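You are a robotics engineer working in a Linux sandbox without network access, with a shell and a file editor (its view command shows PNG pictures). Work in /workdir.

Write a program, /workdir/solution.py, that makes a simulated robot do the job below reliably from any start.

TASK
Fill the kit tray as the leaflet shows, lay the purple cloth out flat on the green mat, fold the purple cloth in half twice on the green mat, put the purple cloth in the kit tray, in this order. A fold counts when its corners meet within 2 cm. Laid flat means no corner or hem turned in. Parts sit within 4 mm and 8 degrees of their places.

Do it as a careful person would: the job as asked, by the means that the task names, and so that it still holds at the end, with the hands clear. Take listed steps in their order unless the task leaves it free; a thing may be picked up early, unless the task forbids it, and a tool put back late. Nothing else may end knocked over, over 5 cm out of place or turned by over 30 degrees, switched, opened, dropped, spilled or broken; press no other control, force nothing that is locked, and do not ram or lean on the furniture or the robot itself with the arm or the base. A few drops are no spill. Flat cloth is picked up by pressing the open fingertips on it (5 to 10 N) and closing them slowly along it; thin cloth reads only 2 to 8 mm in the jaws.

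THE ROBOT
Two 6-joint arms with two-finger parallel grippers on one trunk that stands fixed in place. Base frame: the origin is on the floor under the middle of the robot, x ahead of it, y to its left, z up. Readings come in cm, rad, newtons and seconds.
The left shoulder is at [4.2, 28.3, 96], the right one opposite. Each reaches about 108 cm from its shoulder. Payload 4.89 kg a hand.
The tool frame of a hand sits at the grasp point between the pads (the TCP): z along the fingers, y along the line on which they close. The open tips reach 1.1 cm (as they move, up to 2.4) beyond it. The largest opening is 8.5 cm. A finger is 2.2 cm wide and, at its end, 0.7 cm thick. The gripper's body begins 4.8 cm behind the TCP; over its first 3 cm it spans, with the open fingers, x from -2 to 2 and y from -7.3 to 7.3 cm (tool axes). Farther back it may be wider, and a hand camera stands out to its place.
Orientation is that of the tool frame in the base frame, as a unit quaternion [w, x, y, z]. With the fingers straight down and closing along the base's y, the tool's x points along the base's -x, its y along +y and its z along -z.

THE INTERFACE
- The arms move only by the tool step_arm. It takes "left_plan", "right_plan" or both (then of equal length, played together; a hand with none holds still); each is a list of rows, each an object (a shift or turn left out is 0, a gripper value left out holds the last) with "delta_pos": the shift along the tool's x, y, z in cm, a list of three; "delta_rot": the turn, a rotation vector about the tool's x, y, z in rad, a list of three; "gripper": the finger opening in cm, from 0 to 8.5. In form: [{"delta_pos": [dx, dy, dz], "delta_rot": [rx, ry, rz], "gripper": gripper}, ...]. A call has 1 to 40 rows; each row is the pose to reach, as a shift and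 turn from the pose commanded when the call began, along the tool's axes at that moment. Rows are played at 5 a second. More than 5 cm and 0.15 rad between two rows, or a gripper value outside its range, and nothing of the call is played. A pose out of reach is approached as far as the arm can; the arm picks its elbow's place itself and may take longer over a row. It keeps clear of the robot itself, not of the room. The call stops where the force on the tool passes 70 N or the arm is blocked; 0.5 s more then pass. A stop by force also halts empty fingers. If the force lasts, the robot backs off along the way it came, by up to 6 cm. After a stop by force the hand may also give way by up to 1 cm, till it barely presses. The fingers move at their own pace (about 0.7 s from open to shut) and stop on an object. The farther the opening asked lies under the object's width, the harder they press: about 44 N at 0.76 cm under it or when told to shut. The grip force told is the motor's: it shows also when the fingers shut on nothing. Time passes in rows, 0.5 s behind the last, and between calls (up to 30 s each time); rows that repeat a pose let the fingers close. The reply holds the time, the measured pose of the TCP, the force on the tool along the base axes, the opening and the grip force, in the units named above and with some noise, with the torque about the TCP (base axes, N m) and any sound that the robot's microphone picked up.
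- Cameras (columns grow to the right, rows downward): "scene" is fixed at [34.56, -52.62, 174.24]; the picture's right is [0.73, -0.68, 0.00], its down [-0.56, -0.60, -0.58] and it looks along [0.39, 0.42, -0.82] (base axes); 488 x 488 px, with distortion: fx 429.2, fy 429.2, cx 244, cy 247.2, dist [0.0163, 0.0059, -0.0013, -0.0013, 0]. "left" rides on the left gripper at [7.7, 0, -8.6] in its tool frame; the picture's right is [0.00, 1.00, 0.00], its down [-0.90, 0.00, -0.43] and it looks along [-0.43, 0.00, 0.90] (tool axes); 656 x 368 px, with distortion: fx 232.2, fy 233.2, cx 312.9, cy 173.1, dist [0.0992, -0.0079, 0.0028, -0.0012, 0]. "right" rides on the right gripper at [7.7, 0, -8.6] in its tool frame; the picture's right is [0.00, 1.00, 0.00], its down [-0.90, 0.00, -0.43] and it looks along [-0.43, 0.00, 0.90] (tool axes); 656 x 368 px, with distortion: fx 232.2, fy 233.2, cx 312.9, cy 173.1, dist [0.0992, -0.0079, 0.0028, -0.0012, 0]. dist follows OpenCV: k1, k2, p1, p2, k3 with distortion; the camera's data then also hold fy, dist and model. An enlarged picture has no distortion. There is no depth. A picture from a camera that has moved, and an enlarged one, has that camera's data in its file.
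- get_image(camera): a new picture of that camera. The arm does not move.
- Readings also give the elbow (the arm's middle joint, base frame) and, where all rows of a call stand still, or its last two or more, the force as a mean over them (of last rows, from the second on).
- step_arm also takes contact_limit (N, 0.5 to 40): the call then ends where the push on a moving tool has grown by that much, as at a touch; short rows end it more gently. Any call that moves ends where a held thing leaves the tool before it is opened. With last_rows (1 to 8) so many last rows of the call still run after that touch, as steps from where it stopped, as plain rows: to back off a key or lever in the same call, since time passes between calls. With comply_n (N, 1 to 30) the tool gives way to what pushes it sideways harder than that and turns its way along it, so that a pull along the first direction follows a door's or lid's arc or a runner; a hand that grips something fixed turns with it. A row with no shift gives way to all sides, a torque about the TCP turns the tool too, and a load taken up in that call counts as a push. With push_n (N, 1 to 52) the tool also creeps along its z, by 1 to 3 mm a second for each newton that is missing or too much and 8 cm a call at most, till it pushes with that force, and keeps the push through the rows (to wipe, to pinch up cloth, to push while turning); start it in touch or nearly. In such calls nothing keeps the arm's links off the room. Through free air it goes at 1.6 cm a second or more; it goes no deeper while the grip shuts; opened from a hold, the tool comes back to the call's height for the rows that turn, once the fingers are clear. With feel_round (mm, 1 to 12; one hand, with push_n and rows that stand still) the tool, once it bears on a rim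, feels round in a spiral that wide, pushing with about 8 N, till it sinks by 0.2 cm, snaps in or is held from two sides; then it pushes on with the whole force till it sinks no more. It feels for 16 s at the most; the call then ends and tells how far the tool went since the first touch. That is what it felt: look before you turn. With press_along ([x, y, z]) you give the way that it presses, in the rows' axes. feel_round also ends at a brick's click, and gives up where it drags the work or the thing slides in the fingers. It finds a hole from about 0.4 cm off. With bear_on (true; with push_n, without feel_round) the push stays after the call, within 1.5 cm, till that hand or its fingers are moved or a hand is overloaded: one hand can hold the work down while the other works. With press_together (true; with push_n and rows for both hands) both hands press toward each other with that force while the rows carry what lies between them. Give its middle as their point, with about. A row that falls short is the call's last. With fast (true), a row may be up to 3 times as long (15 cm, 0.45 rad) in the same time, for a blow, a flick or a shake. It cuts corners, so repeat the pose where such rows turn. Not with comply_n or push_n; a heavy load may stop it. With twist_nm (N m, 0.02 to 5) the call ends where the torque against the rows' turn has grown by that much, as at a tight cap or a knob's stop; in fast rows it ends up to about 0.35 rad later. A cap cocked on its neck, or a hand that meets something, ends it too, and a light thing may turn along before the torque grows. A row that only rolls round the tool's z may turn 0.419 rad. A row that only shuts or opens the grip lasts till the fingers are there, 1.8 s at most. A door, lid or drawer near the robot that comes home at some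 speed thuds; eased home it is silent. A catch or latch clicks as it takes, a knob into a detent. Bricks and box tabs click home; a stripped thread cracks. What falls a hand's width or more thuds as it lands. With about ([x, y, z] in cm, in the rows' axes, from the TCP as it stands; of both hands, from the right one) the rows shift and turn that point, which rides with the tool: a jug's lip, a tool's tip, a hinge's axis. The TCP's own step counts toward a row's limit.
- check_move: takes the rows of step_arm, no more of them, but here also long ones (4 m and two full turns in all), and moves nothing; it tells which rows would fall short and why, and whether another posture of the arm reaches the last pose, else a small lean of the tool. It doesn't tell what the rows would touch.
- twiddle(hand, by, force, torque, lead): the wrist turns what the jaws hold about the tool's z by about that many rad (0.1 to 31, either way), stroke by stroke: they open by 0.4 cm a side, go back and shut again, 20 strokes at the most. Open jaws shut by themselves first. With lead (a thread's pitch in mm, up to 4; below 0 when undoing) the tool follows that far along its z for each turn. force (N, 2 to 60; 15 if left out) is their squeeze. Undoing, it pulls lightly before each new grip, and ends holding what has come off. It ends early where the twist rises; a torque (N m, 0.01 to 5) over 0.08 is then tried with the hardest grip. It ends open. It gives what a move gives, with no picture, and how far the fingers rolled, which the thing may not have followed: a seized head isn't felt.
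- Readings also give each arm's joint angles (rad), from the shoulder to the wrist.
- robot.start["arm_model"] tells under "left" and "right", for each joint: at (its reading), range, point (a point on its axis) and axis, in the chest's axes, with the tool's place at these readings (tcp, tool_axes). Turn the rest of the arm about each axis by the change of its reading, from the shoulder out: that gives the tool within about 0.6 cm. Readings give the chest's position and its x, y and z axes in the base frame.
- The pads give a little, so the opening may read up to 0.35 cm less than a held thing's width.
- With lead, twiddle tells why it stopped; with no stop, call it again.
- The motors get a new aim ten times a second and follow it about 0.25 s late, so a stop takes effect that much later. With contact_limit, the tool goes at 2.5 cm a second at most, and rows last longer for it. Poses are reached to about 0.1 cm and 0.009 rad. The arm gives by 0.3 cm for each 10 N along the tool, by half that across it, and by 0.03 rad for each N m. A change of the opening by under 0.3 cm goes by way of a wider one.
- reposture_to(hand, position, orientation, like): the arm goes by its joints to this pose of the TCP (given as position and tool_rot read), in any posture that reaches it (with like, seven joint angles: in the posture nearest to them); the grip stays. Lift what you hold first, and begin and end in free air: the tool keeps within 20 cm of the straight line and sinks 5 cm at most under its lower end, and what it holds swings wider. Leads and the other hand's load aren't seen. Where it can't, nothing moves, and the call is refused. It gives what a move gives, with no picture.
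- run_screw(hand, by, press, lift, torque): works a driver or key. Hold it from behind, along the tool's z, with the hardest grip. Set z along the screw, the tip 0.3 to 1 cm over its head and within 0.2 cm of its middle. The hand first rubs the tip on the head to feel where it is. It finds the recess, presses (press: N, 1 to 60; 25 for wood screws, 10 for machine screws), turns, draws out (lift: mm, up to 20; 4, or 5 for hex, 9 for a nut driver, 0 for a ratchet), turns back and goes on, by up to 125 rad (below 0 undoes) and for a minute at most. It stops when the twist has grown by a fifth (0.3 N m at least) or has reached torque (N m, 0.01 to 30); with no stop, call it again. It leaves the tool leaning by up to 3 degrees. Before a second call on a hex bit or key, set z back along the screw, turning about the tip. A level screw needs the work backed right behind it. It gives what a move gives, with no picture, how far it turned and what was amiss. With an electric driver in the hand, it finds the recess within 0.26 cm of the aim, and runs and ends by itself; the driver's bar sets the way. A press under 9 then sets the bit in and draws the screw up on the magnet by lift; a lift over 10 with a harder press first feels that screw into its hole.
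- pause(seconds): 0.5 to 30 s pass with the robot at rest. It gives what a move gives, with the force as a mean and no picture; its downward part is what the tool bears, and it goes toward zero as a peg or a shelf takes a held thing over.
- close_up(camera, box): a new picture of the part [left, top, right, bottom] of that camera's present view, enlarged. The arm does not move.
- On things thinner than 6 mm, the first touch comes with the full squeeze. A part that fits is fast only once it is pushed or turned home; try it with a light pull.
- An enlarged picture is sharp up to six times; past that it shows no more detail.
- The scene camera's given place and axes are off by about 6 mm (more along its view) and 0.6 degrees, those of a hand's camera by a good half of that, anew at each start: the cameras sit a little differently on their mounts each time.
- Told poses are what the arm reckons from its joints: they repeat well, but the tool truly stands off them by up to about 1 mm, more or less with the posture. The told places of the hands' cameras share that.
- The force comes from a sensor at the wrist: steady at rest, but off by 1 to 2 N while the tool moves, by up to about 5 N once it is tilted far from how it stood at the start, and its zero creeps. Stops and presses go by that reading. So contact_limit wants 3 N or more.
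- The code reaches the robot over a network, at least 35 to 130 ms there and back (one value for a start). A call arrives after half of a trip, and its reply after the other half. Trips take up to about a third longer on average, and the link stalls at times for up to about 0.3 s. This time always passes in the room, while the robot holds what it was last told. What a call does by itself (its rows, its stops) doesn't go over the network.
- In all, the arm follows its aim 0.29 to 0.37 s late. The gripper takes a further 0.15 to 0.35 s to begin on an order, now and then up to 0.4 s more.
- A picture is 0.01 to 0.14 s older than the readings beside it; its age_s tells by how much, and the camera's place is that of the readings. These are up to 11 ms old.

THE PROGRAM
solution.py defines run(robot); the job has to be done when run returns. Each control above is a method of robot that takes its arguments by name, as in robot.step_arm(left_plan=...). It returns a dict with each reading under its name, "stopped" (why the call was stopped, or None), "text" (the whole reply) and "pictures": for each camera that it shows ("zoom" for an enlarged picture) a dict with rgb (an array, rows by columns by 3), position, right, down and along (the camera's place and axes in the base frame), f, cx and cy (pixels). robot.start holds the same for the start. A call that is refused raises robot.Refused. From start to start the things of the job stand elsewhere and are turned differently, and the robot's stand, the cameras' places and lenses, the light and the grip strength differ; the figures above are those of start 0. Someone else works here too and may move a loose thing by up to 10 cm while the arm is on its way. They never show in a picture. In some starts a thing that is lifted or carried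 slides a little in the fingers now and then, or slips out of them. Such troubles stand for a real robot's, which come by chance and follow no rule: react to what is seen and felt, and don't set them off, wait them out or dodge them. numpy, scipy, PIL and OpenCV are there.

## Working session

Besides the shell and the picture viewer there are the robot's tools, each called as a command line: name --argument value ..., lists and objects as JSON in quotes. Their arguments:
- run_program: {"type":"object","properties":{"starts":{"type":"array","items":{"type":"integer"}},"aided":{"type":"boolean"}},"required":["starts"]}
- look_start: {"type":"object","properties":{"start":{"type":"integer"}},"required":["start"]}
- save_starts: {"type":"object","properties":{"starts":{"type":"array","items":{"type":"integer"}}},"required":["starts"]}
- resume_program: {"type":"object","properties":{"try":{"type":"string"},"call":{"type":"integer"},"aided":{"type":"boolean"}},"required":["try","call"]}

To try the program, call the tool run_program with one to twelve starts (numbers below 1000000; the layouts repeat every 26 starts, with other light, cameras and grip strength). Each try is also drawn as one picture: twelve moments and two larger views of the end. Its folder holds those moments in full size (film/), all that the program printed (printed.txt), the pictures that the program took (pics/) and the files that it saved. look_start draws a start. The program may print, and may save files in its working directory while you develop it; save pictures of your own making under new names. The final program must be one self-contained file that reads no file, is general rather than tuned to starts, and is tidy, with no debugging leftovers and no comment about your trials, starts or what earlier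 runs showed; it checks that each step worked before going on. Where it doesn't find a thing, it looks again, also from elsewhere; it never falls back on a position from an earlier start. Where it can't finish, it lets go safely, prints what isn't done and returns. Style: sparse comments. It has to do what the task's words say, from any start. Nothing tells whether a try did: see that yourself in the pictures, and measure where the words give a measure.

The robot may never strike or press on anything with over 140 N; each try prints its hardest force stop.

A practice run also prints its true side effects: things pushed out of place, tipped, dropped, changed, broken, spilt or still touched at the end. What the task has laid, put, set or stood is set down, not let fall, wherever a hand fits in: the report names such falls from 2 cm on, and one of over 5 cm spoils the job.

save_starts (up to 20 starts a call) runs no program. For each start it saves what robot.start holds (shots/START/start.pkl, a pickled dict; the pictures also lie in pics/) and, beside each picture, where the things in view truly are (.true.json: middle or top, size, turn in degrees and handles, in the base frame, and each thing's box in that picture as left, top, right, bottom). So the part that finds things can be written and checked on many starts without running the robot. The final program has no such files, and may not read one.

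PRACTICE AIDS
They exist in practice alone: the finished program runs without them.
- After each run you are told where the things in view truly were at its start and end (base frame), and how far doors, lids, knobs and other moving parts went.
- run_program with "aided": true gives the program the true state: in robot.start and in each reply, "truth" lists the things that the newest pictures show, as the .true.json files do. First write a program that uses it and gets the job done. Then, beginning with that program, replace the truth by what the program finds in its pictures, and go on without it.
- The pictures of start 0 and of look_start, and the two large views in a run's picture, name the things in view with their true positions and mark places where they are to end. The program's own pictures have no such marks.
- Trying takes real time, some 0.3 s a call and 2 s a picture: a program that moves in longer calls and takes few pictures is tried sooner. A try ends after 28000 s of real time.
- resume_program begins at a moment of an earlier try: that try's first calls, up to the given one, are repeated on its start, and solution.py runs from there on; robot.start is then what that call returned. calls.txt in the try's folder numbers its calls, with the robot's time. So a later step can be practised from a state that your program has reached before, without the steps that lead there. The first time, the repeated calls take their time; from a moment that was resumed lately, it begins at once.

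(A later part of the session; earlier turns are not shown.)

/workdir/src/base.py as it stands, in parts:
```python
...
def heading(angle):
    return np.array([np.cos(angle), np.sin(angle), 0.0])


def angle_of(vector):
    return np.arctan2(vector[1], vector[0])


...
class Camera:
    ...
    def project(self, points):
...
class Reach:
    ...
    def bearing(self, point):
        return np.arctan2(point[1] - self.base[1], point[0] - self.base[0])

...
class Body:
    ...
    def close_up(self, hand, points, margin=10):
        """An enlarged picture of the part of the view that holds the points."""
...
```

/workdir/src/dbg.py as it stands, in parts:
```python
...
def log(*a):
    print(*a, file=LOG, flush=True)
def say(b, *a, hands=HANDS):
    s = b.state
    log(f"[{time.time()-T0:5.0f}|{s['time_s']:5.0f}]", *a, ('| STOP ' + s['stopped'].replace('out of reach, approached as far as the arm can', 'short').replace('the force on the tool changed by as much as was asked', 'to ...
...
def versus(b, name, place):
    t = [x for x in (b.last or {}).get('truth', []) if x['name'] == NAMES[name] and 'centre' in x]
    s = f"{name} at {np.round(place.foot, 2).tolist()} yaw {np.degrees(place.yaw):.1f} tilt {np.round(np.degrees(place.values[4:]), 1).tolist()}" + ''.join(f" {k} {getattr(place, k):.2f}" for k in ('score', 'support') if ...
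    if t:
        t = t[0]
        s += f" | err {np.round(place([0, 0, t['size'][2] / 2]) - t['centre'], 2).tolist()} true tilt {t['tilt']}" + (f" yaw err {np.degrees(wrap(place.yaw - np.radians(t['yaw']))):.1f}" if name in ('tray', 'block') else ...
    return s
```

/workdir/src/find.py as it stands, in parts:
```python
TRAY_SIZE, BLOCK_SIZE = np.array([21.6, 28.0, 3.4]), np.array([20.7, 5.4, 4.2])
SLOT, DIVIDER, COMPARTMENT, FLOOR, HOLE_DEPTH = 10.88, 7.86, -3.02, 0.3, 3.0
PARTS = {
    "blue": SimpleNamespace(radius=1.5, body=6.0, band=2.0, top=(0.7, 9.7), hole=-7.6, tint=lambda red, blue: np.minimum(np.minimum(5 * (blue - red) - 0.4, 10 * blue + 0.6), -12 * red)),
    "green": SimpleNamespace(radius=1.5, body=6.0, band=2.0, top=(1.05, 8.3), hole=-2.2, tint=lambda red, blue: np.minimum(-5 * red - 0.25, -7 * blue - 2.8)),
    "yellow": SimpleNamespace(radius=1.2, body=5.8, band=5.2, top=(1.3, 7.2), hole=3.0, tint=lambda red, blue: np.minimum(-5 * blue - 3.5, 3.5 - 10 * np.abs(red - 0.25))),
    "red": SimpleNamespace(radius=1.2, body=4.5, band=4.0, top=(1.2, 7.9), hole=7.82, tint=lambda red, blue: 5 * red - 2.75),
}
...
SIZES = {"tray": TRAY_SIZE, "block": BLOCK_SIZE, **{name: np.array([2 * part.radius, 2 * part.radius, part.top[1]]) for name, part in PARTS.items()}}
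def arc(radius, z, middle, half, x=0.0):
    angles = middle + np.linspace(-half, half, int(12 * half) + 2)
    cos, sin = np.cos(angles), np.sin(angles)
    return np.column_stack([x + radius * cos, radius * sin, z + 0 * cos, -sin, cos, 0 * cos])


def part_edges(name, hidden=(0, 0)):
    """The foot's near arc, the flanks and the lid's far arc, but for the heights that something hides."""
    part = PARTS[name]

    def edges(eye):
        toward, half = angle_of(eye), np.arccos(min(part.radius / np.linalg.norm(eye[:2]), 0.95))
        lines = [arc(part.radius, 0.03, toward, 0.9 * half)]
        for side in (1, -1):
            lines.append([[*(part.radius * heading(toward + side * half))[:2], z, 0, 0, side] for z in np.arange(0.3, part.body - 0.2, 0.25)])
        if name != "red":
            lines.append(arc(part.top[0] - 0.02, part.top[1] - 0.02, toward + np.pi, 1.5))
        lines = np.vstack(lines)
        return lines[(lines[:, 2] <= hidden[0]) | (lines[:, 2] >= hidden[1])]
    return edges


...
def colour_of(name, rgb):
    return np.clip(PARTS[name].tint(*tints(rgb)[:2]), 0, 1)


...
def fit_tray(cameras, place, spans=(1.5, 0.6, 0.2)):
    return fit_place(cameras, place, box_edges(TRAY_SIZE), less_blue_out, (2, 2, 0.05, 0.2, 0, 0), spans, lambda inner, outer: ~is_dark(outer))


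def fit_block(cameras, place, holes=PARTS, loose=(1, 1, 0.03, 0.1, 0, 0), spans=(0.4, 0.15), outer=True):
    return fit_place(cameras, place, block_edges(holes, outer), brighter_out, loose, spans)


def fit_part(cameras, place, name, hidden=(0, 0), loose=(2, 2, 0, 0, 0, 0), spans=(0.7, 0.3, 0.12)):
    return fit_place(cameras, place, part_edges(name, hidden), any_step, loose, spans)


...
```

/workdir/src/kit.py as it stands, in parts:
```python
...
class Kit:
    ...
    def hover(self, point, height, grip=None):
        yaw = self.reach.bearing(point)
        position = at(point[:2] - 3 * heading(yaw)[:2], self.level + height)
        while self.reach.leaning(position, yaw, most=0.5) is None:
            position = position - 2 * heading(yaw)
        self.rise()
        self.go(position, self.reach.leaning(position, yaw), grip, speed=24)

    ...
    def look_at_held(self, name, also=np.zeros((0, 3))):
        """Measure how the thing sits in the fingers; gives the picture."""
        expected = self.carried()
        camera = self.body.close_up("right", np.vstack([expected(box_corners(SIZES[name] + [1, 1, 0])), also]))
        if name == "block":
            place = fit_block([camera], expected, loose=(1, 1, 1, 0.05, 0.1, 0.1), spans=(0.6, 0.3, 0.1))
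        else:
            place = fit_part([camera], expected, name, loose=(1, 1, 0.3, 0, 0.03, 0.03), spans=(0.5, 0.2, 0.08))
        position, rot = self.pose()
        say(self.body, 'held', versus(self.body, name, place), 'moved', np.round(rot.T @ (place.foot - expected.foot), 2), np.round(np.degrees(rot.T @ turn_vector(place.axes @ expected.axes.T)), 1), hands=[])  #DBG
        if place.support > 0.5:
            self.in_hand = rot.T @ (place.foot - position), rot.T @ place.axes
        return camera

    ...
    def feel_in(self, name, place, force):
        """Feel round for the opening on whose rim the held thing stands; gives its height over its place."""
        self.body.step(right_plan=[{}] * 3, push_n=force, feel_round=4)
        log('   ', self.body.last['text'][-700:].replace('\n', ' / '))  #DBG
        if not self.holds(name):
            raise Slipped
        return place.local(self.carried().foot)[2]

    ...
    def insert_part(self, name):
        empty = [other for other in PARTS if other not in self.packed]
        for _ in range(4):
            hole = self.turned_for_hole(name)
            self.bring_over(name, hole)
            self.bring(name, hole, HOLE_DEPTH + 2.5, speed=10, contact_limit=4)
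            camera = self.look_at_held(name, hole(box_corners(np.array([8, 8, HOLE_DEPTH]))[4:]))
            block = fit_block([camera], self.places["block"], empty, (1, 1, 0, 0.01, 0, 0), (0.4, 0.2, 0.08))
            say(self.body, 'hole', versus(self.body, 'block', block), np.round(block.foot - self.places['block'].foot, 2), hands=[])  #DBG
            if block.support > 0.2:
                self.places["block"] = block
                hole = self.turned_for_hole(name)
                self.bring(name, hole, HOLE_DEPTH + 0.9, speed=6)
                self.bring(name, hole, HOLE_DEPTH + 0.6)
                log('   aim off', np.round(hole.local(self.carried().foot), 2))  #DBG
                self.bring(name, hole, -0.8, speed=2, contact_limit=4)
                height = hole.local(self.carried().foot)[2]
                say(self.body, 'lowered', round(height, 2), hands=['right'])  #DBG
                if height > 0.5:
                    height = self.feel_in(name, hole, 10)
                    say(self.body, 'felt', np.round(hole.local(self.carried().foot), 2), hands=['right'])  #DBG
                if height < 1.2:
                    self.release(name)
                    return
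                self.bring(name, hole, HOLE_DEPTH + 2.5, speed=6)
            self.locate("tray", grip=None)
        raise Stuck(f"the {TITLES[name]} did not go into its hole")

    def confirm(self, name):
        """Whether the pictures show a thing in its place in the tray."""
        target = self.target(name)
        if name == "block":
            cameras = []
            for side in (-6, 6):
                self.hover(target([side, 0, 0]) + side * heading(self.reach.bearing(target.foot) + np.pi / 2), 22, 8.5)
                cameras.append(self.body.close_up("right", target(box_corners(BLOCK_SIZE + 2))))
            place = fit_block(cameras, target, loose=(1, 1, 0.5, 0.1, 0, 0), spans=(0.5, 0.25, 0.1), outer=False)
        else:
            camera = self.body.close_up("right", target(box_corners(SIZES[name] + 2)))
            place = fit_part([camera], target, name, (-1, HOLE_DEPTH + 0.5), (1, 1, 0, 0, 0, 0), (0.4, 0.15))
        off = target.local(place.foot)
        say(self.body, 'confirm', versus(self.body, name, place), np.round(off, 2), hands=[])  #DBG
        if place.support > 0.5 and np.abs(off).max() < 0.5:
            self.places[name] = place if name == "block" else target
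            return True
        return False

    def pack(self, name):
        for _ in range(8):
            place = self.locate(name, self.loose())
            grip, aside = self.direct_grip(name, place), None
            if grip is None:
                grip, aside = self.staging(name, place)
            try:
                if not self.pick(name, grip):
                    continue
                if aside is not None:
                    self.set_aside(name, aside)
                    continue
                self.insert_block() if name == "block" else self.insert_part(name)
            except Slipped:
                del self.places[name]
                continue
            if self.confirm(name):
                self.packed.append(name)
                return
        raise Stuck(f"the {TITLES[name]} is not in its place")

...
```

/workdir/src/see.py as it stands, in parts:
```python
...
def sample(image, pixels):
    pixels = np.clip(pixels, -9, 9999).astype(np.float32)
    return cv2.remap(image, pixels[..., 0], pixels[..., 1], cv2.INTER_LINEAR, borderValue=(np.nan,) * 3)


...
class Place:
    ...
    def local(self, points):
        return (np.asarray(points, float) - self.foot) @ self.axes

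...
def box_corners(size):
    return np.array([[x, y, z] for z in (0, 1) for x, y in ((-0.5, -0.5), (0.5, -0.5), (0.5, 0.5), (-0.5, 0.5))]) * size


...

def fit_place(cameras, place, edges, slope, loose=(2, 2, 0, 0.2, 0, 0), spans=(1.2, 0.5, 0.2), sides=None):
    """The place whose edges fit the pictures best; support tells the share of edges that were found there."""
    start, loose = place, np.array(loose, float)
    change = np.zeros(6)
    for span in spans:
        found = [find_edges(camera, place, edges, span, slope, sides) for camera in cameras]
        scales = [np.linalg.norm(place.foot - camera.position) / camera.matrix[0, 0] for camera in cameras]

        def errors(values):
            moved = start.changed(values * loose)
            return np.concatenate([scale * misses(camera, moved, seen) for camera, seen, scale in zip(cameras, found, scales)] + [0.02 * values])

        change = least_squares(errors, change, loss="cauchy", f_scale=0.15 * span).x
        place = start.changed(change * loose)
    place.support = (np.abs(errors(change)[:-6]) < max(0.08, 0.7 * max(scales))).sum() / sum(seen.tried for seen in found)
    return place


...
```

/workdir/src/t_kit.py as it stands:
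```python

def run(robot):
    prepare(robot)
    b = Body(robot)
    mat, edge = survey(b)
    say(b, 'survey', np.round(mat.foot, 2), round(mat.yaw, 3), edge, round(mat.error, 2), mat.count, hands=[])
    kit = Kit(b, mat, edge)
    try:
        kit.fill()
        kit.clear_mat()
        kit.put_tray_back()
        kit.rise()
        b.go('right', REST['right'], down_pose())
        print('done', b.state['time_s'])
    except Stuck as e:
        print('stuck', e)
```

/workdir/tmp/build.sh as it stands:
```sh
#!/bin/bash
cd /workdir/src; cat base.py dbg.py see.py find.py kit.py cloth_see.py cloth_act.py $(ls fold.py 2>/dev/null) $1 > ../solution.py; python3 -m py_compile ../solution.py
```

View /workdir/tmp/a.png

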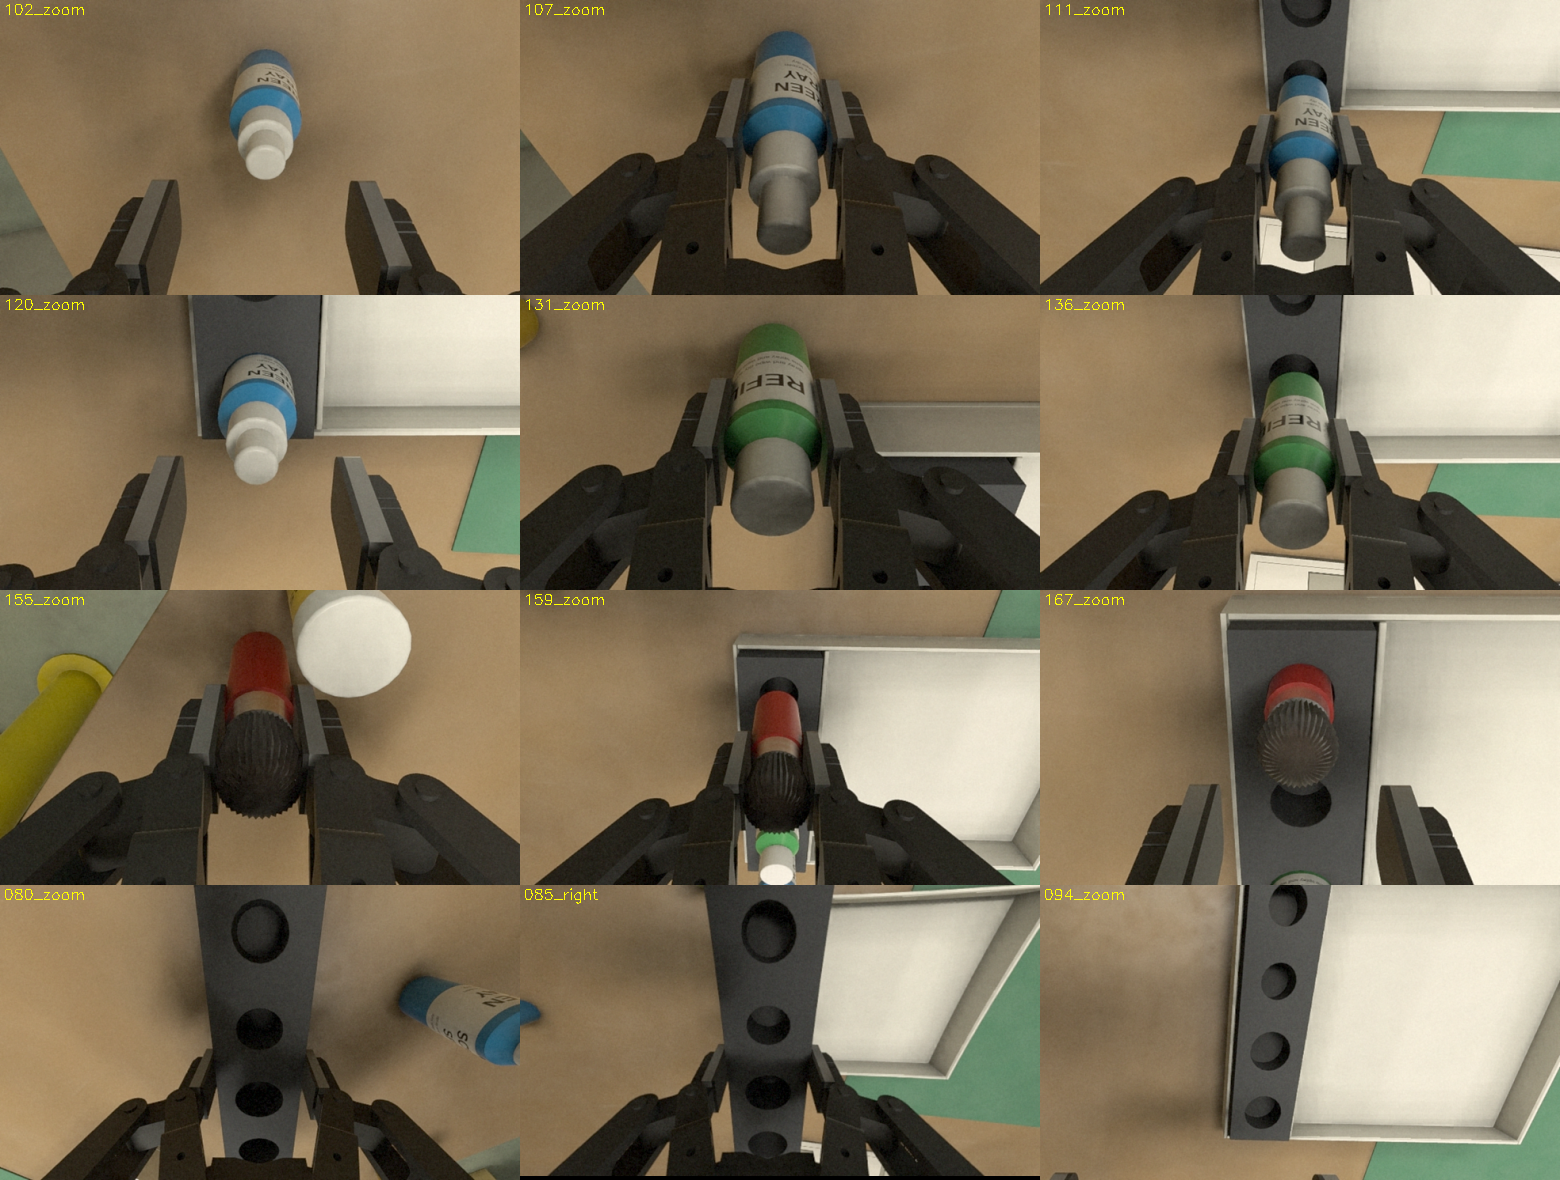

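```bash
cd /workdir/src; python3 - <<'E'
s=open('find.py').read()
s=s.replace("-3.02, 0.3, 3.0","-3.02, 0.3, 2.5")
s=s.replace("(2, 2, 0.05, 0.2, 0, 0)","(2, 2, 0, 0.2, 0, 0)").replace("loose=(1, 1, 0.03, 0.1, 0, 0)","loose=(1, 1, 0, 0.1, 0, 0)")
s=s.replace('''def part_edges(name, hidden=(0, 0)):
    """The foot's near arc, the flanks and the lid's far arc, but for the heights that something hides."""''','''def part_edges(name, up_to):
    """The foot's near arc, the flanks and the lid's far arc, up to a height."""''')
s=s.replace("return lines[(lines[:, 2] <= hidden[0]) | (lines[:, 2] >= hidden[1])]","return lines[lines[:, 2] <= up_to]")
s=s.replace('''def fit_part(cameras, place, name, hidden=(0, 0), loose=(2, 2, 0, 0, 0, 0), spans=(0.7, 0.3, 0.12)):
    return fit_place(cameras, place, part_edges(name, hidden), any_step, loose, spans)
''','''def fit_part(cameras, place, name, up_to=np.inf, spans=(0.7, 0.3, 0.12)):
    return fit_place(cameras, place, part_edges(name, up_to), any_step, (2, 2, 0, 0, 0, 0), spans)


def shows_part(camera, place, name):
    """Whether a part's colour is seen on its upper half at a place."""
    part, toward = PARTS[name], angle_of(place.local(camera.position))
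    rings = ((1.3, 6.25), (1.2, 6.5)) if part.band < 3 else ((part.radius, part.band - 0.8), (part.radius, part.band))
    points = np.array([arc(radius, z, toward, 0.8)[:, :3] for radius, z in rings])
    return colour_of(name, np.nan_to_num(sample(camera.image, camera.project(place(points))))).mean() > 0.5
''')
open('find.py','w').write(s)
s=open('kit.py').read()
s=s.replace("place = fit_part([camera], expected, name, loose=(1, 1, 0.3, 0, 0.03, 0.03), spans=(0.5, 0.2, 0.08))","place = fit_part([camera], expected, name, 3.0, (0.6, 0.25, 0.1))")
i=s.index("    def confirm(self, name):"); j=s.index("    def pack(self")
s=s[:i]+'''    def confirm(self, name):
        """Whether the pictures show a thing in its place in the tray."""
        target = self.target(name)
        if name in PARTS:
            self.places[name] = target
            camera = self.body.close_up("right", target(box_corners(SIZES[name] + 2)))
            say(self.body, 'confirm', shows_part(camera, target, name), versus(self.body, name, target), hands=[])  #DBG
            return shows_part(camera, target, name)
        cameras = []
        for side in (-7, 7):
            self.hover(target.foot + side * heading(self.reach.bearing(target.foot) + np.pi / 2), 22, 8.5)
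            cameras.append(self.body.close_up("right", target(box_corners(BLOCK_SIZE + 2))))
        self.places[name] = place = fit_block(cameras, target, loose=(1, 1, 0.5, 0.1, 0, 0), spans=(0.5, 0.25, 0.1), outer=False)
        say(self.body, 'confirm', versus(self.body, name, place), np.round(target.local(place.foot), 2), hands=[])  #DBG
        return place.support > 0.5 and np.abs(target.local(place.foot)).max() < 0.6

'''+s[j:]
s=s.replace("if height > 0.5:","if height > 0.6:")
s=s.replace("        log('   ', self.body.last['text'][-700:].replace('\\n', ' / '))  #DBG\n","")
open('kit.py','w').write(s)
E
../tmp/build.sh t_kit.py
```

```text
(no output)
```

run_program --starts '[0,1,2,4,9,13,16,19]' --aided true

```text
start 0: the program ran to its end; ended at 275 s after 183 calls; force stops 0; side effects: none; picture: runs/034_start0/film.png
truly, at the start (base frame, cm): kit tray middle [83.1, -19.6, 75.7], turned -91.0 degrees; foam block middle [73.5, -35.4, 76.1], turned 2.0 degrees; blue spray bottle middle [75.7, -44.5, 78.8], turned -178.0 degrees; green refill bottle middle [88.0, -56.2, 78.1], turned -105.0 degrees; yellow swab tube middle [83.8, -49.5, 77.6], turned -94.0 degrees; red lens brush middle [93.0, -35.1, 77.9], turned -154.0 degrees; purple cloth middle [89.0, 36.3, 76.1], its own corners [[81.7, 40.1, 74.2], [86.6, 35.3, 74.1], [83.1, 32.3, 75.7], [95.0, 47.4, 74.1]], 24% lying open; green mat top [81.5, 11.5, 74.2], turned -90.0 degrees; kit tray top [80.1, -19.5, 74.3], turned -91.0 degrees
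truly, at the end (base frame, cm): kit tray middle [78.1, -19.7, 75.7], turned -92.0 degrees; foam block middle [88.9, -20.2, 76.5], turned -92.0 degrees; blue spray bottle middle [89.2, -12.6, 80.8], turned -88.0 degrees; green refill bottle middle [88.9, -18.0, 80.1], turned -8.0 degrees; yellow swab tube middle [88.7, -23.2, 79.6], turned 0.0 degrees; red lens brush middle [88.6, -28.0, 79.9], turned -53.0 degrees; purple cloth middle [89.0, 36.3, 76.1], its own corners [[81.7, 40.1, 74.2], [86.6, 35.3, 74.1], [83.1, 32.3, 75.7], [95.0, 47.4, 74.1]], 24% lying open; green mat top [81.5, 11.5, 74.2], turned -90.0 degrees; kit tray top [75.1, -19.6, 74.3], turned -92.0 degrees
stuck the kit tray was not found

start 1: the program ran to its end; ended at 120 s after 72 calls; force stops 0; side effects: kit block is still touched; picture: runs/034_start1/film.png
truly, at the start (base frame, cm): kit tray middle [84.0, -22.9, 75.9], turned 103.0 degrees; foam block middle [75.9, -53.7, 76.1], turned -15.0 degrees; blue spray bottle middle [70.4, -43.9, 78.8], turned 166.0 degrees; green refill bottle middle [101.5, -51.1, 78.1], turned -144.0 degrees; yellow swab tube middle [84.5, -68.3, 77.6], turned 148.0 degrees; red lens brush middle [84.6, -73.8, 77.9], turned 101.0 degrees; purple cloth middle [80.1, 20.7, 76.0], its own corners [[74.2, 27.6, 74.7], [78.9, 19.8, 74.1], [74.9, 18.1, 74.6], [88.0, 29.6, 74.1]], 24% lying open; green mat top [81.5, -3.5, 74.2], turned -90.0 degrees; kit tray top [87.0, -22.3, 74.5], turned 103.0 degrees
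truly, at the end (base frame, cm): kit tray middle [84.0, -22.9, 75.9], turned 103.0 degrees; foam block middle [82.2, -22.9, 101.2], turned 14.0 degrees; blue spray bottle middle [70.4, -43.9, 78.8], turned 166.0 degrees; green refill bottle middle [101.5, -51.1, 78.1], turned -144.0 degrees; yellow swab tube middle [84.5, -68.3, 77.6], turned 148.0 degrees; red lens brush middle [84.6, -73.8, 77.9], turned 101.0 degrees; purple cloth middle [80.1, 20.7, 76.0], its own corners [[74.2, 27.6, 74.7], [78.9, 19.8, 74.1], [74.9, 18.1, 74.6], [88.0, 29.6, 74.1]], 24% lying open; green mat top [81.5, -3.5, 74.2], turned -90.0 degrees; kit tray top [87.0, -22.3, 74.5], turned 103.0 degrees; leaflet middle [119.4, -21.6, 87.3], turned -94.0 degrees
stuck the kit tray was not found

start 2: the program ran to its end; ended at 268 s after 170 calls; force stops 0; side effects: none; picture: runs/034_start2/film.png
truly, at the start (base frame, cm): kit tray middle [82.8, -11.1, 75.9], turned 114.0 degrees; foam block middle [89.3, -39.9, 76.1], turned -180.0 degrees; blue spray bottle middle [64.7, -46.7, 78.8], turned -10.0 degrees; green refill bottle middle [84.7, -47.3, 78.1], turned 45.0 degrees; yellow swab tube middle [72.6, -38.9, 77.6], turned 111.0 degrees; red lens brush middle [71.8, -51.4, 77.9], turned 143.0 degrees; purple cloth middle [85.3, 40.8, 76.1], its own corners [[79.4, 48.3, 74.1], [83.7, 41.5, 74.1], [80.3, 36.9, 74.1], [96.7, 46.6, 74.1]], 28% lying open; green mat top [81.5, 11.5, 74.2], turned -90.0 degrees; kit tray top [85.5, -9.9, 74.5], turned 114.0 degrees
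truly, at the end (base frame, cm): kit tray middle [82.7, -10.9, 75.9], turned 114.0 degrees; foam block middle [72.9, -15.2, 76.6], turned 114.0 degrees; blue spray bottle middle [76.0, -22.2, 80.9], turned -71.0 degrees; green refill bottle middle [73.8, -17.3, 80.2], turned -17.0 degrees; yellow swab tube middle [71.7, -12.5, 79.7], turned 42.0 degrees; red lens brush middle [69.7, -8.2, 80.1], turned -95.0 degrees; purple cloth middle [85.3, 40.8, 76.1], its own corners [[79.4, 48.3, 74.1], [83.7, 41.5, 74.1], [80.3, 36.9, 74.1], [96.7, 46.6, 74.1]], 28% lying open; green mat top [81.5, 11.5, 74.2], turned -90.0 degrees; kit tray top [85.5, -9.7, 74.5], turned 114.0 degrees
done 268.4

start 4: the program ran to its end; ended at 176 s after 115 calls; force stops 0; side effects: none; picture: runs/034_start4/film.png
truly, at the start (base frame, cm): kit tray middle [80.1, -14.8, 75.9], turned 177.0 degrees; foam block middle [77.0, -37.9, 76.1], turned 173.0 degrees; blue spray bottle middle [95.4, -39.1, 78.8], turned -38.0 degrees; green refill bottle middle [81.2, -46.7, 78.1], turned -132.0 degrees; yellow swab tube middle [90.1, -48.1, 77.6], turned -105.0 degrees; red lens brush middle [77.9, -61.6, 77.9], turned -10.0 degrees; purple cloth middle [83.8, 37.0, 76.1], its own corners [[77.3, 44.8, 74.9], [81.2, 37.3, 74.2], [80.7, 23.9, 74.4], [93.5, 45.4, 74.1]], 33% lying open; green mat top [81.5, 6.5, 74.2], turned -90.0 degrees; kit tray top [80.2, -11.8, 74.5], turned 177.0 degrees
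truly, at the end (base frame, cm): kit tray middle [80.1, -14.8, 75.9], turned 177.0 degrees; foam block middle [79.5, -25.7, 76.5], turned 177.0 degrees; blue spray bottle middle [87.0, -26.1, 80.9], turned -43.0 degrees; green refill bottle middle [88.3, -42.5, 75.5], turned -59.0 degrees; yellow swab tube middle [90.1, -48.1, 77.6], turned -105.0 degrees; red lens brush middle [77.9, -61.6, 77.9], turned -10.0 degrees; purple cloth middle [83.8, 37.0, 76.1], its own corners [[77.3, 44.8, 74.9], [81.2, 37.3, 74.2], [80.7, 23.9, 74.4], [93.5, 45.4, 74.1]], 33% lying open; green mat top [81.5, 6.5, 74.2], turned -90.0 degrees; kit tray top [80.2, -11.8, 74.5], turned 177.0 degrees
stuck the green refill bottle was not found

start 9: the program ran to its end; ended at 278 s after 172 calls; force stops 0; side effects: none; picture: runs/034_start9/film.png
truly, at the start (base frame, cm): kit tray middle [86.0, -27.0, 75.9], turned 146.0 degrees; foam block middle [108.1, -55.8, 76.1], turned -23.0 degrees; blue spray bottle middle [86.4, -73.0, 78.8], turned -39.0 degrees; green refill bottle middle [88.2, -66.2, 78.1], turned -16.0 degrees; yellow swab tube middle [88.2, -49.9, 77.6], turned 122.0 degrees; red lens brush middle [79.5, -66.4, 77.9], turned 105.0 degrees; purple cloth middle [83.0, 25.0, 76.0], its own corners [[74.5, 29.1, 74.8], [81.5, 23.7, 74.1], [80.1, 18.2, 74.1], [87.7, 35.8, 74.1]], 25% lying open; green mat top [86.5, -3.5, 74.2], turned -90.0 degrees; kit tray top [87.7, -24.5, 74.5], turned 146.0 degrees
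truly, at the end (base frame, cm): kit tray middle [86.0, -27.0, 75.9], turned 146.0 degrees; foam block middle [79.9, -36.0, 76.6], turned 147.0 degrees; blue spray bottle middle [86.2, -40.3, 80.9], turned -25.0 degrees; green refill bottle middle [81.7, -37.3, 80.2], turned -33.0 degrees; yellow swab tube middle [77.4, -34.4, 79.7], turned 94.0 degrees; red lens brush middle [73.4, -31.8, 80.1], turned 90.0 degrees; purple cloth middle [83.0, 25.0, 76.0], its own corners [[74.5, 29.1, 74.8], [81.5, 23.7, 74.1], [80.1, 18.2, 74.1], [87.7, 35.8, 74.1]], 25% lying open; green mat top [86.5, -3.5, 74.2], turned -90.0 degrees; kit tray top [87.7, -24.5, 74.5], turned 146.0 degrees; leaflet middle [122.4, -25.4, 87.3], turned -96.0 degrees
stuck the tray could not be moved

start 13: the program ran to its end; ended at 335 s after 220 calls; force stops 0; side effects: none; picture: runs/034_start13/film.png
truly, at the start (base frame, cm): kit tray middle [87.0, -13.3, 75.9], turned 0.0 degrees; foam block middle [79.3, -53.4, 76.1], turned -108.0 degrees; blue spray bottle middle [67.1, -36.4, 78.8], turned -63.0 degrees; green refill bottle middle [66.3, -46.9, 78.1], turned 156.0 degrees; yellow swab tube middle [79.3, -36.0, 77.6], turned 73.0 degrees; red lens brush middle [85.7, -37.6, 77.9], turned -118.0 degrees; purple cloth middle [85.3, 35.1, 76.2], its own corners [[77.1, 39.4, 74.6], [83.7, 33.2, 74.3], [80.7, 29.8, 74.1], [89.1, 44.2, 74.1]], 22% lying open; green mat top [81.5, 6.5, 74.2], turned -90.0 degrees; kit tray top [86.9, -16.3, 74.5], turned 0.0 degrees
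truly, at the end (base frame, cm): kit tray middle [81.3, -25.4, 75.8], turned -1.0 degrees; foam block middle [81.3, -14.7, 76.7], turned -1.0 degrees; blue spray bottle middle [73.7, -14.6, 81.0], turned -68.0 degrees; green refill bottle middle [79.1, -14.7, 80.3], turned 160.0 degrees; yellow swab tube middle [84.3, -14.6, 79.8], turned 68.0 degrees; red lens brush middle [89.0, -14.8, 80.1], turned -124.0 degrees; purple cloth middle [85.3, 35.1, 76.2], its own corners [[77.1, 39.4, 74.6], [83.7, 33.2, 74.3], [80.7, 29.8, 74.1], [89.1, 44.2, 74.1]], 22% lying open; green mat top [81.5, 6.5, 74.2], turned -90.0 degrees; kit tray top [81.2, -28.4, 74.4], turned -1.0 degrees; leaflet middle [117.7, -19.8, 87.3], turned -98.0 degrees
stuck the tray could not be moved

start 16: the program ran to its end; ended at 274 s after 170 calls; force stops 0; side effects: none; picture: runs/034_start16/film.png
truly, at the start (base frame, cm): kit tray middle [77.8, -11.9, 75.8], turned -173.0 degrees; foam block middle [97.5, -27.1, 76.1], turned -101.0 degrees; blue spray bottle middle [79.5, -44.0, 78.8], turned 18.0 degrees; green refill bottle middle [85.3, -53.9, 78.1], turned 29.0 degrees; yellow swab tube middle [88.0, -35.9, 77.6], turned -130.0 degrees; red lens brush middle [70.7, -44.5, 77.9], turned 89.0 degrees; purple cloth middle [84.4, 37.4, 75.9], its own corners [[78.1, 44.4, 74.9], [82.4, 36.9, 74.3], [79.3, 33.0, 75.5], [90.1, 45.9, 74.1]], 24% lying open; green mat top [81.5, 11.5, 74.2], turned -90.0 degrees; kit tray top [77.4, -8.9, 74.5], turned -173.0 degrees
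truly, at the end (base frame, cm): kit tray middle [77.8, -11.6, 75.9], turned -174.0 degrees; foam block middle [78.9, -22.5, 76.5], turned -174.0 degrees; blue spray bottle middle [86.4, -21.8, 80.9], turned 26.0 degrees; green refill bottle middle [81.0, -22.3, 80.2], turned 44.0 degrees; yellow swab tube middle [75.9, -22.9, 79.6], turned -128.0 degrees; red lens brush middle [71.1, -23.5, 80.0], turned 98.0 degrees; purple cloth middle [84.4, 37.4, 75.9], its own corners [[78.1, 44.4, 74.9], [82.4, 36.9, 74.3], [79.3, 33.0, 75.5], [90.1, 45.9, 74.1]], 24% lying open; green mat top [81.5, 11.5, 74.2], turned -90.0 degrees; kit tray top [77.5, -8.6, 74.5], turned -174.0 degrees
done 273.6

start 19: the program ran to its end; ended at 69 s after 36 calls; force stops 0; side effects: none; picture: runs/034_start19/film.png
truly, at the start (base frame, cm): kit tray middle [83.8, -26.2, 75.8], turned 173.0 degrees; foam block middle [82.5, -46.0, 76.1], turned 2.0 degrees; blue spray bottle middle [83.3, -61.0, 78.8], turned -163.0 degrees; green refill bottle middle [71.5, -63.8, 78.1], turned -101.0 degrees; yellow swab tube middle [107.9, -46.4, 77.6], turned -122.0 degrees; red lens brush middle [90.2, -55.1, 77.9], turned -16.0 degrees; purple cloth middle [82.7, 23.5, 76.3], its own corners [[73.6, 25.2, 74.1], [80.8, 22.2, 74.1], [79.5, 18.0, 75.6], [83.7, 34.6, 74.1]], 21% lying open; green mat top [81.5, 1.5, 74.2], turned -90.0 degrees; kit tray top [84.1, -23.3, 74.5], turned 173.0 degrees
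truly, at the end (base frame, cm): kit tray middle [83.8, -26.2, 75.8], turned 173.0 degrees; foam block middle [82.5, -46.0, 76.1], turned 2.0 degrees; blue spray bottle middle [83.3, -61.0, 78.8], turned -163.0 degrees; green refill bottle middle [71.5, -63.8, 78.1], turned -101.0 degrees; yellow swab tube middle [107.9, -46.4, 77.6], turned -122.0 degrees; red lens brush middle [90.2, -55.1, 77.9], turned -16.0 degrees; purple cloth middle [82.7, 23.5, 76.3], its own corners [[73.6, 25.2, 74.1], [80.8, 22.2, 74.1], [79.5, 18.0, 75.6], [83.7, 34.6, 74.1]], 21% lying open; green mat top [81.5, 1.5, 74.2], turned -90.0 degrees; kit tray top [84.1, -23.3, 74.5], turned 173.0 degrees
stuck no way was found to take the foam block
```

```bash
cd /workdir; for s in 4 1 0; do echo == $s; grep -v scan runs/034_start$s/log.txt | cut -c1-210 | sed 's/tilt \[0.0, 0.0\] //; s/^\[ *[0-9]*|/[/' | (if [ $s = 4 ]; then tail -16; elif [ $s = 1 ]; then tail -9; else grep -E "wall|tray"; fi); done; for s in 9 13 2 16; do echo == $s; grep -E "wall|tray" runs/034_start$s/log.txt | grep -v scan| cut -c1-200 | sed 's/tilt \[0.0, 0.0\] //; s/^\[ *[0-9]*|/[/'; done
```

```text
== 4
[  113] held blue at [95.4, -39.0, 74.02] yaw 0.0 tilt [0.0, -0.0] support 0.87 | err [0.0, 0.1, 0.07] true tilt 0 moved [-0.08  0.   -0.  ] [0. 0. 0.] 
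[  118] held blue at [87.05, -26.01, 81.26] yaw -4.9 tilt [-0.0, 0.1] support 0.95 | err [-0.04, 0.09, 0.01] true tilt 0 moved [ 0.01 -0.    0.  ] [0. 0. 0.] 
[  118] hole block at [79.44, -25.68, 74.52] yaw 177.3 support 0.25 | err [-0.06, 0.02, 0.12] true tilt 1 yaw err 0.3 [-0.05  0.05  0.  ] 
   aim off [0.03 0.02 3.1 ]
[  123] lowered -0.18 | STOP row 10 (right hand): touch | r p[87.0, -26.0, 81.8] F[0.0, 0.3, 1.0] o3.0 g20.5
[  126] confirm True blue at [87.03, -26.03, 76.22] yaw 177.3 | err [0.03, 0.07, 0.17] true tilt 1 
[  129] locate green at [81.17, -46.68, 74.02] yaw 0.0 support 0.81 | err [-0.03, 0.02, 0.07] true tilt 0 
[  132] last look green at [81.2, -46.62, 74.02] yaw 0.0 support 0.93 | err [0.0, 0.08, 0.07] true tilt 0 grip [-4.  0.] 0.0 
[  139] gripped  | r p[81.1, -46.6, 79.8] F[0.4, -0.2, 0.5] o2.96 g20.6
[  139] held green at [81.27, -46.56, 74.02] yaw -0.0 tilt [-0.0, -0.0] support 0.89 | err [-0.03, 0.04, -0.03] true tilt 0 moved [-0.06 -0.01  0.  ] [0. 0. 0.] 
[  141] SLIPPED  | r p[81.2, -46.6, 93.2] F[0.2, 0.5, -0.9] o0.16 g1.3
[  147] locate green at [86.23, -43.59, 74.02] yaw 0.0 support 0.26 | err [-2.07, -1.09, 2.67] true tilt 90 
[  152] locate green at [86.28, -43.69, 74.02] yaw 0.0 support 0.26 | err [-2.02, -1.19, 2.67] true tilt 90 
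[  157] locate green at [86.33, -43.14, 74.02] yaw 0.0 support 0.28 | err [-1.97, -0.64, 2.67] true tilt 90 
[  168] locate green at [86.31, -43.62, 74.02] yaw 0.0 support 0.33 | err [-1.99, -1.12, 2.67] true tilt 90 
[  176] locate green at [86.58, -43.65, 74.02] yaw 0.0 support 0.31 | err [-1.72, -1.15, 2.67] true tilt 90 
== 1
[   82] gripped  | r p[75.9, -53.7, 78.7] F[0.2, -0.2, -0.1] o5.4 g30.8
[   82] held block at [75.92, -53.76, 74.09] yaw -14.7 tilt [-0.6, 0.1] support 0.84 | err [0.02, 0.06, 0.09] true tilt 0 yaw err 0.3 moved [ 0.02 -0.07 -0.14] [ 0.6 -0.1 -0. ] 
[   88] held block at [73.41, -25.64, 85.09] yaw 103.0 tilt [0.4, -0.6] support 0.84 | err [-0.02, -0.05, -0.01] true tilt 0 yaw err -0.0 moved [ 0.14 -0.03  0.01] [ 0.3 -0.2 -0.1] 
[   88] check tray at [84.22, -22.4, 74.05] yaw 102.1 support 0.25 | err [0.22, 0.5, -0.15] true tilt 1 yaw err -0.9 
[   93] locate tray at [84.04, -23.07, 74.05] yaw 102.9 support 0.27 | err [0.04, -0.17, -0.15] true tilt 1 yaw err -0.1 
[   98] locate tray at [85.88, -22.69, 74.05] yaw 102.8 support 0.28 | err [1.88, 0.21, -0.15] true tilt 1 yaw err -0.2 
[  103] locate tray at [84.07, -23.06, 74.05] yaw 102.8 support 0.30 | err [0.07, -0.16, -0.15] true tilt 1 yaw err -0.2 
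[  113] locate tray at [84.98, -22.85, 74.05] yaw -77.2 support 0.29 | err [0.98, 0.05, -0.15] true tilt 1 yaw err 179.8 
[  120] locate tray at [85.67, -22.67, 74.05] yaw 102.8 support 0.28 | err [1.67, 0.23, -0.15] true tilt 1 yaw err -0.2 
== 0
[   64] locate tray at [83.15, -19.73, 74.07] yaw -91.5 support 0.70 | err [0.05, -0.13, 0.07] true tilt 0 yaw err -0.5 
[   67] wall [  0.  -13.9   4. ] 89 tray at [83.11, -19.68, 74.07] yaw -91.4 support 0.84 | err [0.01, -0.08, 0.07] true tilt 0 yaw err -0.4 
[   72] wall gripped  | r p[69.3, -19.3, 78.0] F[0.2, -0.4, -0.4] o0.0 g34.7
[   74] wall lifted [([74.0, 77.4], 0)]  | r p[69.3, -19.3, 78.9] F[0.2, -0.3, -0.5] o0.0 g34.2
[   76] wall moved  | r p[64.3, -19.4, 79.0] F[0.9, -0.2, -0.9] o0.0 g34.3
[   84] locate tray at [86.04, -20.56, 74.07] yaw -91.8 support 0.61 | err [0.04, -0.06, 0.07] true tilt 0 yaw err 0.2 
[   88] wall [  0.  -13.9   4. ] 88 tray at [85.99, -20.53, 74.07] yaw -91.8 support 0.86 | err [-0.01, -0.03, 0.07] true tilt 0 yaw err 0.2 
[   93] wall gripped  | r p[72.1, -20.1, 78.1] F[0.0, 0.0, -0.2] o0.28 g39.0
[   94] wall lifted [([74.6, 78.2], 0)]  | r p[72.2, -20.1, 78.8] F[0.4, 0.2, -1.6] o0.28 g39.1
[   98] wall moved  | r p[64.2, -19.2, 78.9] F[0.7, 0.0, -1.8] o0.28 g38.8
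[  105] locate tray at [78.15, -19.81, 74.07] yaw -92.0 support 0.67 | err [0.05, -0.11, 0.07] true tilt 0 yaw err -0.0 
[  122] check tray at [78.13, -19.87, 74.07] yaw -92.1 support 0.26 | err [0.03, -0.17, 0.07] true tilt 0 yaw err -0.1 
[  257] locate tray at [78.14, -19.82, 74.07] yaw -92.0 support 0.44 | err [0.04, -0.12, 0.07] true tilt 0 yaw err 0.0 
[  262] locate tray at [78.14, -19.8, 74.07] yaw -92.0 support 0.41 | err [0.04, -0.1, 0.07] true tilt 0 yaw err 0.0 
[  268] locate tray at [78.17, -19.82, 74.07] yaw -92.0 support 0.42 | err [0.07, -0.12, 0.07] true tilt 0 yaw err 0.0 
[  272] locate tray at [78.12, -19.81, 74.07] yaw -92.0 support 0.43 | err [0.02, -0.11, 0.07] true tilt 0 yaw err 0.0 
[  275] locate tray at [78.14, -19.81, 74.07] yaw -92.0 support 0.44 | err [0.04, -0.11, 0.07] true tilt 0 yaw err 0.0 
== 9
[   66] locate tray at [85.91, -27.02, 74.0] yaw 146.4 support 0.47 | err [-0.09, -0.02, -0.2] true tilt 0 yaw err 0.4 
[  112] check tray at [85.93, -26.57, 74.0] yaw 145.8 support 0.28 | err [-0.07, 0.43, -0.2] true tilt 0 yaw err -0.2 
[  239] locate tray at [86.1, -26.68, 74.0] yaw 146.4 support 0.50 | err [0.1, 0.32, -0.2] true tilt 0 yaw err 0.4 
[  244] wall [-10.7   2.    4. ] -124 tray at [86.11, -26.57, 74.0] yaw 146.3 support 0.22 | err [0.11, 0.43, -0.2] true tilt 0 yaw err 0.3 
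[  249] locate tray at [86.13, -26.66, 74.0] yaw 146.4 support 0.49 | err [0.13, 0.34, -0.2] true tilt 0 yaw err 0.4 
[  254] wall [-10.7   2.    4. ] -124 tray at [86.13, -26.56, 74.0] yaw 146.3 support 0.20 | err [0.13, 0.44, -0.2] true tilt 0 yaw err 0.3 
[  259] locate tray at [86.1, -26.71, 74.0] yaw 146.4 support 0.51 | err [0.1, 0.29, -0.2] true tilt 0 yaw err 0.4 
[  264] wall [-10.7   2.    4. ] -124 tray at [86.14, -26.52, 74.0] yaw 146.3 support 0.23 | err [0.14, 0.48, -0.2] true tilt 0 yaw err 0.3 
[  269] locate tray at [86.11, -26.71, 74.0] yaw 146.4 support 0.49 | err [0.11, 0.29, -0.2] true tilt 0 yaw err 0.4 
[  274] wall [-10.7   2.    4. ] -124 tray at [86.1, -26.6, 74.0] yaw 146.3 support 0.20 | err [0.1, 0.4, -0.2] true tilt 0 yaw err 0.3 
[  278] locate tray at [86.11, -26.7, 74.0] yaw 146.4 support 0.49 | err [0.11, 0.3, -0.2] true tilt 0 yaw err 0.4 
== 13
[   64] locate tray at [86.92, -13.25, 74.04] yaw -0.4 support 0.50 | err [-0.08, 0.05, -0.16] true tilt 1 yaw err -0.4 
[   68] wall [-10.7  -2.    4. ] 90 tray at [86.9, -12.67, 74.04] yaw -0.3 support 0.45 | err [-0.1, 0.63, -0.16] true tilt 1 yaw err -0.3 
[   72] wall gripped  | r p[76.2, -15.2, 78.0] F[0.4, 0.8, 1.2] o0.28 g16.1
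[   74] wall lifted [([74.3, 78.5], 1)]  | r p[76.2, -15.3, 78.8] F[0.1, 0.7, -1.4] o0.32 g15.1
[   78] wall moved  | r p[68.3, -18.2, 78.9] F[0.1, 0.7, -1.4] o0.32 g16.0
[   84] locate tray at [78.91, -16.2, 74.04] yaw -0.6 support 0.51 | err [-0.09, 0.1, -0.06] true tilt 1 yaw err 0.4 
[  106] check tray at [79.15, -16.13, 74.04] yaw -1.0 support 0.27 | err [0.15, 0.17, -0.06] true tilt 1 yaw err -0.0 
[  232] locate tray at [78.89, -16.28, 74.04] yaw -0.4 support 0.51 | err [-0.11, 0.02, -0.16] true tilt 0 yaw err 0.6 
[  235] wall [ -4.  -13.9   4. ] 0 tray at [79.04, -16.24, 74.04] yaw -0.5 support 0.52 | err [0.04, 0.06, -0.16] true tilt 0 yaw err 0.5 
[  240] wall gripped  | r p[74.8, -30.2, 78.1] F[0.5, 0.6, 0.7] o0.32 g15.0
[  241] wall lifted [([74.2, 78.4], 2)]  | r p[74.8, -30.1, 78.8] F[0.2, 1.0, -1.9] o0.32 g15.5
[  252] wall moved  | r p[70.8, -53.3, 78.9] F[1.1, 0.4, -1.2] o0.32 g16.2
[  257] locate tray at [75.05, -39.35, 74.04] yaw -0.7 support 0.52 | err [-0.05, 0.15, 0.04] true tilt 0 yaw err 0.3 
[  258] locate tray at [75.02, -39.37, 74.04] yaw -0.7 support 0.52 | err [-0.08, 0.13, 0.04] true tilt 0 yaw err 0.3 
[  262] wall [-10.7 -10.    4. ] 89 tray at [75.05, -39.03, 74.04] yaw -0.2 support 0.30 | err [-0.05, 0.47, 0.04] true tilt 0 yaw err 0.8 
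[  267] wall gripped  | r p[64.2, -49.3, 78.1] F[1.3, 0.3, 0.5] o0.32 g15.4
[  268] wall lifted [([74.0, 78.1], 1)]  | r p[64.2, -49.2, 78.7] F[0.9, 0.1, -1.7] o0.32 g15.3
[  275] wall moved | STOP row 34 (right hand): touch | r p[70.5, -35.3, 79.0] F[0.8, 0.1, -1.7] o0.28 g15.7
[  282] locate tray at [81.23, -25.37, 74.04] yaw -0.6 support 0.50 | err [-0.07, 0.13, -0.06] true tilt 0 yaw err 0.4 
[  285] wall [-10.7 -10.    4. ] 89 tray at [81.16, -25.81, 74.04] yaw -0.6 support 0.30 | err [-0.14, -0.31, -0.06] true tilt 0 yaw err 0.4 
[  290] wall gripped  | r p[70.4, -35.3, 78.1] F[1.3, 0.2, 0.1] o0.32 g15.2
[  291] wall lifted [([74.0, 78.1], 1)]  | r p[70.4, -35.2, 78.7] F[0.0, -1.5, -1.9] o0.32 g15.6
[  293] wall moved | STOP row 3 (right hand): touch | r p[70.5, -35.2, 78.7] F[0.5, 0.2, -1.6] o0.28 g15.5
[  300] locate tray at [81.21, -25.54, 74.04] yaw -0.6 support 0.51 | err [0.01, 0.16, 0.04] true tilt 0 yaw err 0.4 
[  303] wall [-10.7 -10.    4. ] 89 tray at [81.22, -25.1, 74.04] yaw -0.2 support 0.28 | err [0.02, 0.6, 0.04] true tilt 0 yaw err 0.8 
[  308] wall gripped  | r p[70.5, -35.5, 78.1] F[0.9, 0.0, 0.4] o0.32 g15.4
[  309] wall lifted [([74.0, 78.2], 1)]  | r p[70.4, -35.4, 78.8] F[0.2, -2.3, -2.1] o0.28 g16.1
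[  310] wall moved | STOP row 3 (right hand): touch | r p[70.5, -35.4, 78.8] F[0.9, -3.5, -1.1] o0.28 g15.6
[  318] locate tray at [81.21, -25.55, 74.04] yaw -0.6 support 0.51 | err [0.01, 0.15, 0.04] true tilt 0 yaw err 0.4 
[  321] wall [-10.7 -10.    4. ] 89 tray at [81.2, -24.97, 74.04] yaw -0.2 support 0.30 | err [-0.0, 0.73, 0.04] true tilt 0 yaw err 0.8 
[  326] wall gripped  | r p[70.4, -35.4, 78.1] F[0.7, 0.1, 0.5] o0.32 g15.8
[  327] wall lifted [([74.0, 78.1], 1)]  | r p[70.4, -35.5, 78.7] F[-0.1, 0.5, -2.1] o0.32 g15.8
[  328] wall moved | STOP row 3 (right hand): touch | r p[70.5, -35.3, 78.8] F[-0.2, -0.9, -2.1] o0.28 g15.8
[  335] locate tray at [81.21, -25.32, 74.04] yaw -0.8 support 0.50 | err [-0.09, 0.08, -0.06] true tilt 0 yaw err 0.2 
== 2
[   64] locate tray at [82.79, -11.01, 74.13] yaw 114.1 support 0.56 | err [-0.01, 0.09, -0.07] true tilt 1 yaw err 0.1 
[   81] check tray at [83.08, -11.02, 74.13] yaw 113.3 support 0.35 | err [0.28, 0.08, -0.07] true tilt 1 yaw err -0.7 
[  211] locate tray at [82.75, -10.98, 74.13] yaw 114.0 support 0.51 | err [-0.05, 0.12, -0.07] true tilt 1 yaw err -0.0 
[  213] wall [-10.7  -2.    4. ] 24 tray at [82.94, -10.99, 74.13] yaw 113.3 support 0.35 | err [0.14, 0.11, -0.07] true tilt 1 yaw err -0.7 
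[  218] wall gripped  | r p[89.0, -20.0, 78.1] F[0.6, -0.7, 1.0] o0.27 g17.8
[  219] wall lifted [([74.2, 78.4], 1)]  | r p[88.9, -19.9, 78.9] F[0.9, 0.4, -2.1] o0.32 g17.6
[  232] wall moved  | r p[87.5, -46.5, 78.9] F[0.3, 0.2, -2.2] o0.32 g17.9
[  237] locate tray at [81.21, -37.54, 74.13] yaw 114.0 support 0.82 | err [0.01, 0.06, 0.13] true tilt 0 yaw err -0.0 
[  238] locate tray at [81.25, -37.6, 74.13] yaw 113.9 support 0.89 | err [0.05, 0.0, 0.13] true tilt 0 yaw err -0.1 
[  241] wall [10.7 -2.   4. ] 24 tray at [81.28, -37.56, 74.13] yaw 114.0 support 0.65 | err [0.08, 0.04, 0.13] true tilt 0 yaw err -0.0 
[  246] wall gripped  | r p[78.7, -27.0, 78.1] F[1.0, -0.6, 1.3] o0.32 g17.5
[  247] wall lifted [([74.0, 78.2], 2)]  | r p[78.7, -27.0, 78.9] F[1.1, 0.0, -1.4] o0.32 g17.7
[  259] wall moved  | r p[80.3, -0.4, 78.8] F[0.6, -0.6, -1.2] o0.32 g17.9
[  266] locate tray at [82.7, -10.75, 74.13] yaw 114.0 support 0.51 | err [-0.0, 0.15, -0.07] true tilt 1 yaw err -0.0 
== 16
[   67] locate tray at [77.63, -11.81, 73.96] yaw -173.2 support 0.50 | err [-0.17, 0.09, -0.14] true tilt 1 yaw err -0.2 
[   85] check tray at [77.7, -11.37, 73.96] yaw -173.2 support 0.42 | err [-0.1, 0.53, -0.14] true tilt 1 yaw err -0.2 
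[  211] locate tray at [77.57, -11.63, 73.96] yaw -173.3 support 0.52 | err [-0.23, 0.27, -0.24] true tilt 1 yaw err -0.3 
[  215] wall [10.7  2.   4. ] -83 tray at [77.61, -11.38, 73.96] yaw -173.4 support 0.25 | err [-0.19, 0.52, -0.24] true tilt 1 yaw err -0.4 
[  220] wall gripped  | r p[67.2, -14.8, 78.0] F[0.0, 0.2, 0.5] o0.31 g26.0
[  222] wall lifted [([74.0, 78.5], 2)]  | r p[67.2, -14.9, 78.7] F[-0.7, 0.2, -2.5] o0.31 g25.3
[  234] wall moved  | r p[65.9, -40.5, 78.7] F[-0.4, 0.4, -2.1] o0.31 g25.2
[  241] locate tray at [76.05, -37.45, 73.96] yaw -173.4 support 0.67 | err [-0.25, 0.15, -0.04] true tilt 0 yaw err -0.4 
[  242] locate tray at [76.06, -37.45, 73.96] yaw -173.4 support 0.69 | err [-0.24, 0.15, -0.04] true tilt 0 yaw err -0.4 
[  245] wall [ -4.  -13.9   4. ] 7 tray at [76.17, -37.48, 73.96] yaw -173.3 support 0.45 | err [-0.13, 0.12, -0.04] true tilt 0 yaw err -0.3 
[  251] wall gripped  | r p[78.4, -23.1, 78.0] F[0.0, -0.5, 0.9] o0.28 g25.4
[  252] wall lifted [([74.0, 78.1], 1)]  | r p[78.4, -23.2, 78.6] F[-0.1, 0.2, -1.8] o0.31 g25.4
[  264] wall moved  | r p[80.0, 2.5, 78.8] F[-0.8, -1.0, -1.4] o0.31 g25.7
[  271] locate tray at [77.63, -11.32, 73.96] yaw -173.6 support 0.52 | err [-0.17, 0.28, -0.24] true tilt 1 yaw err 0.4 
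```

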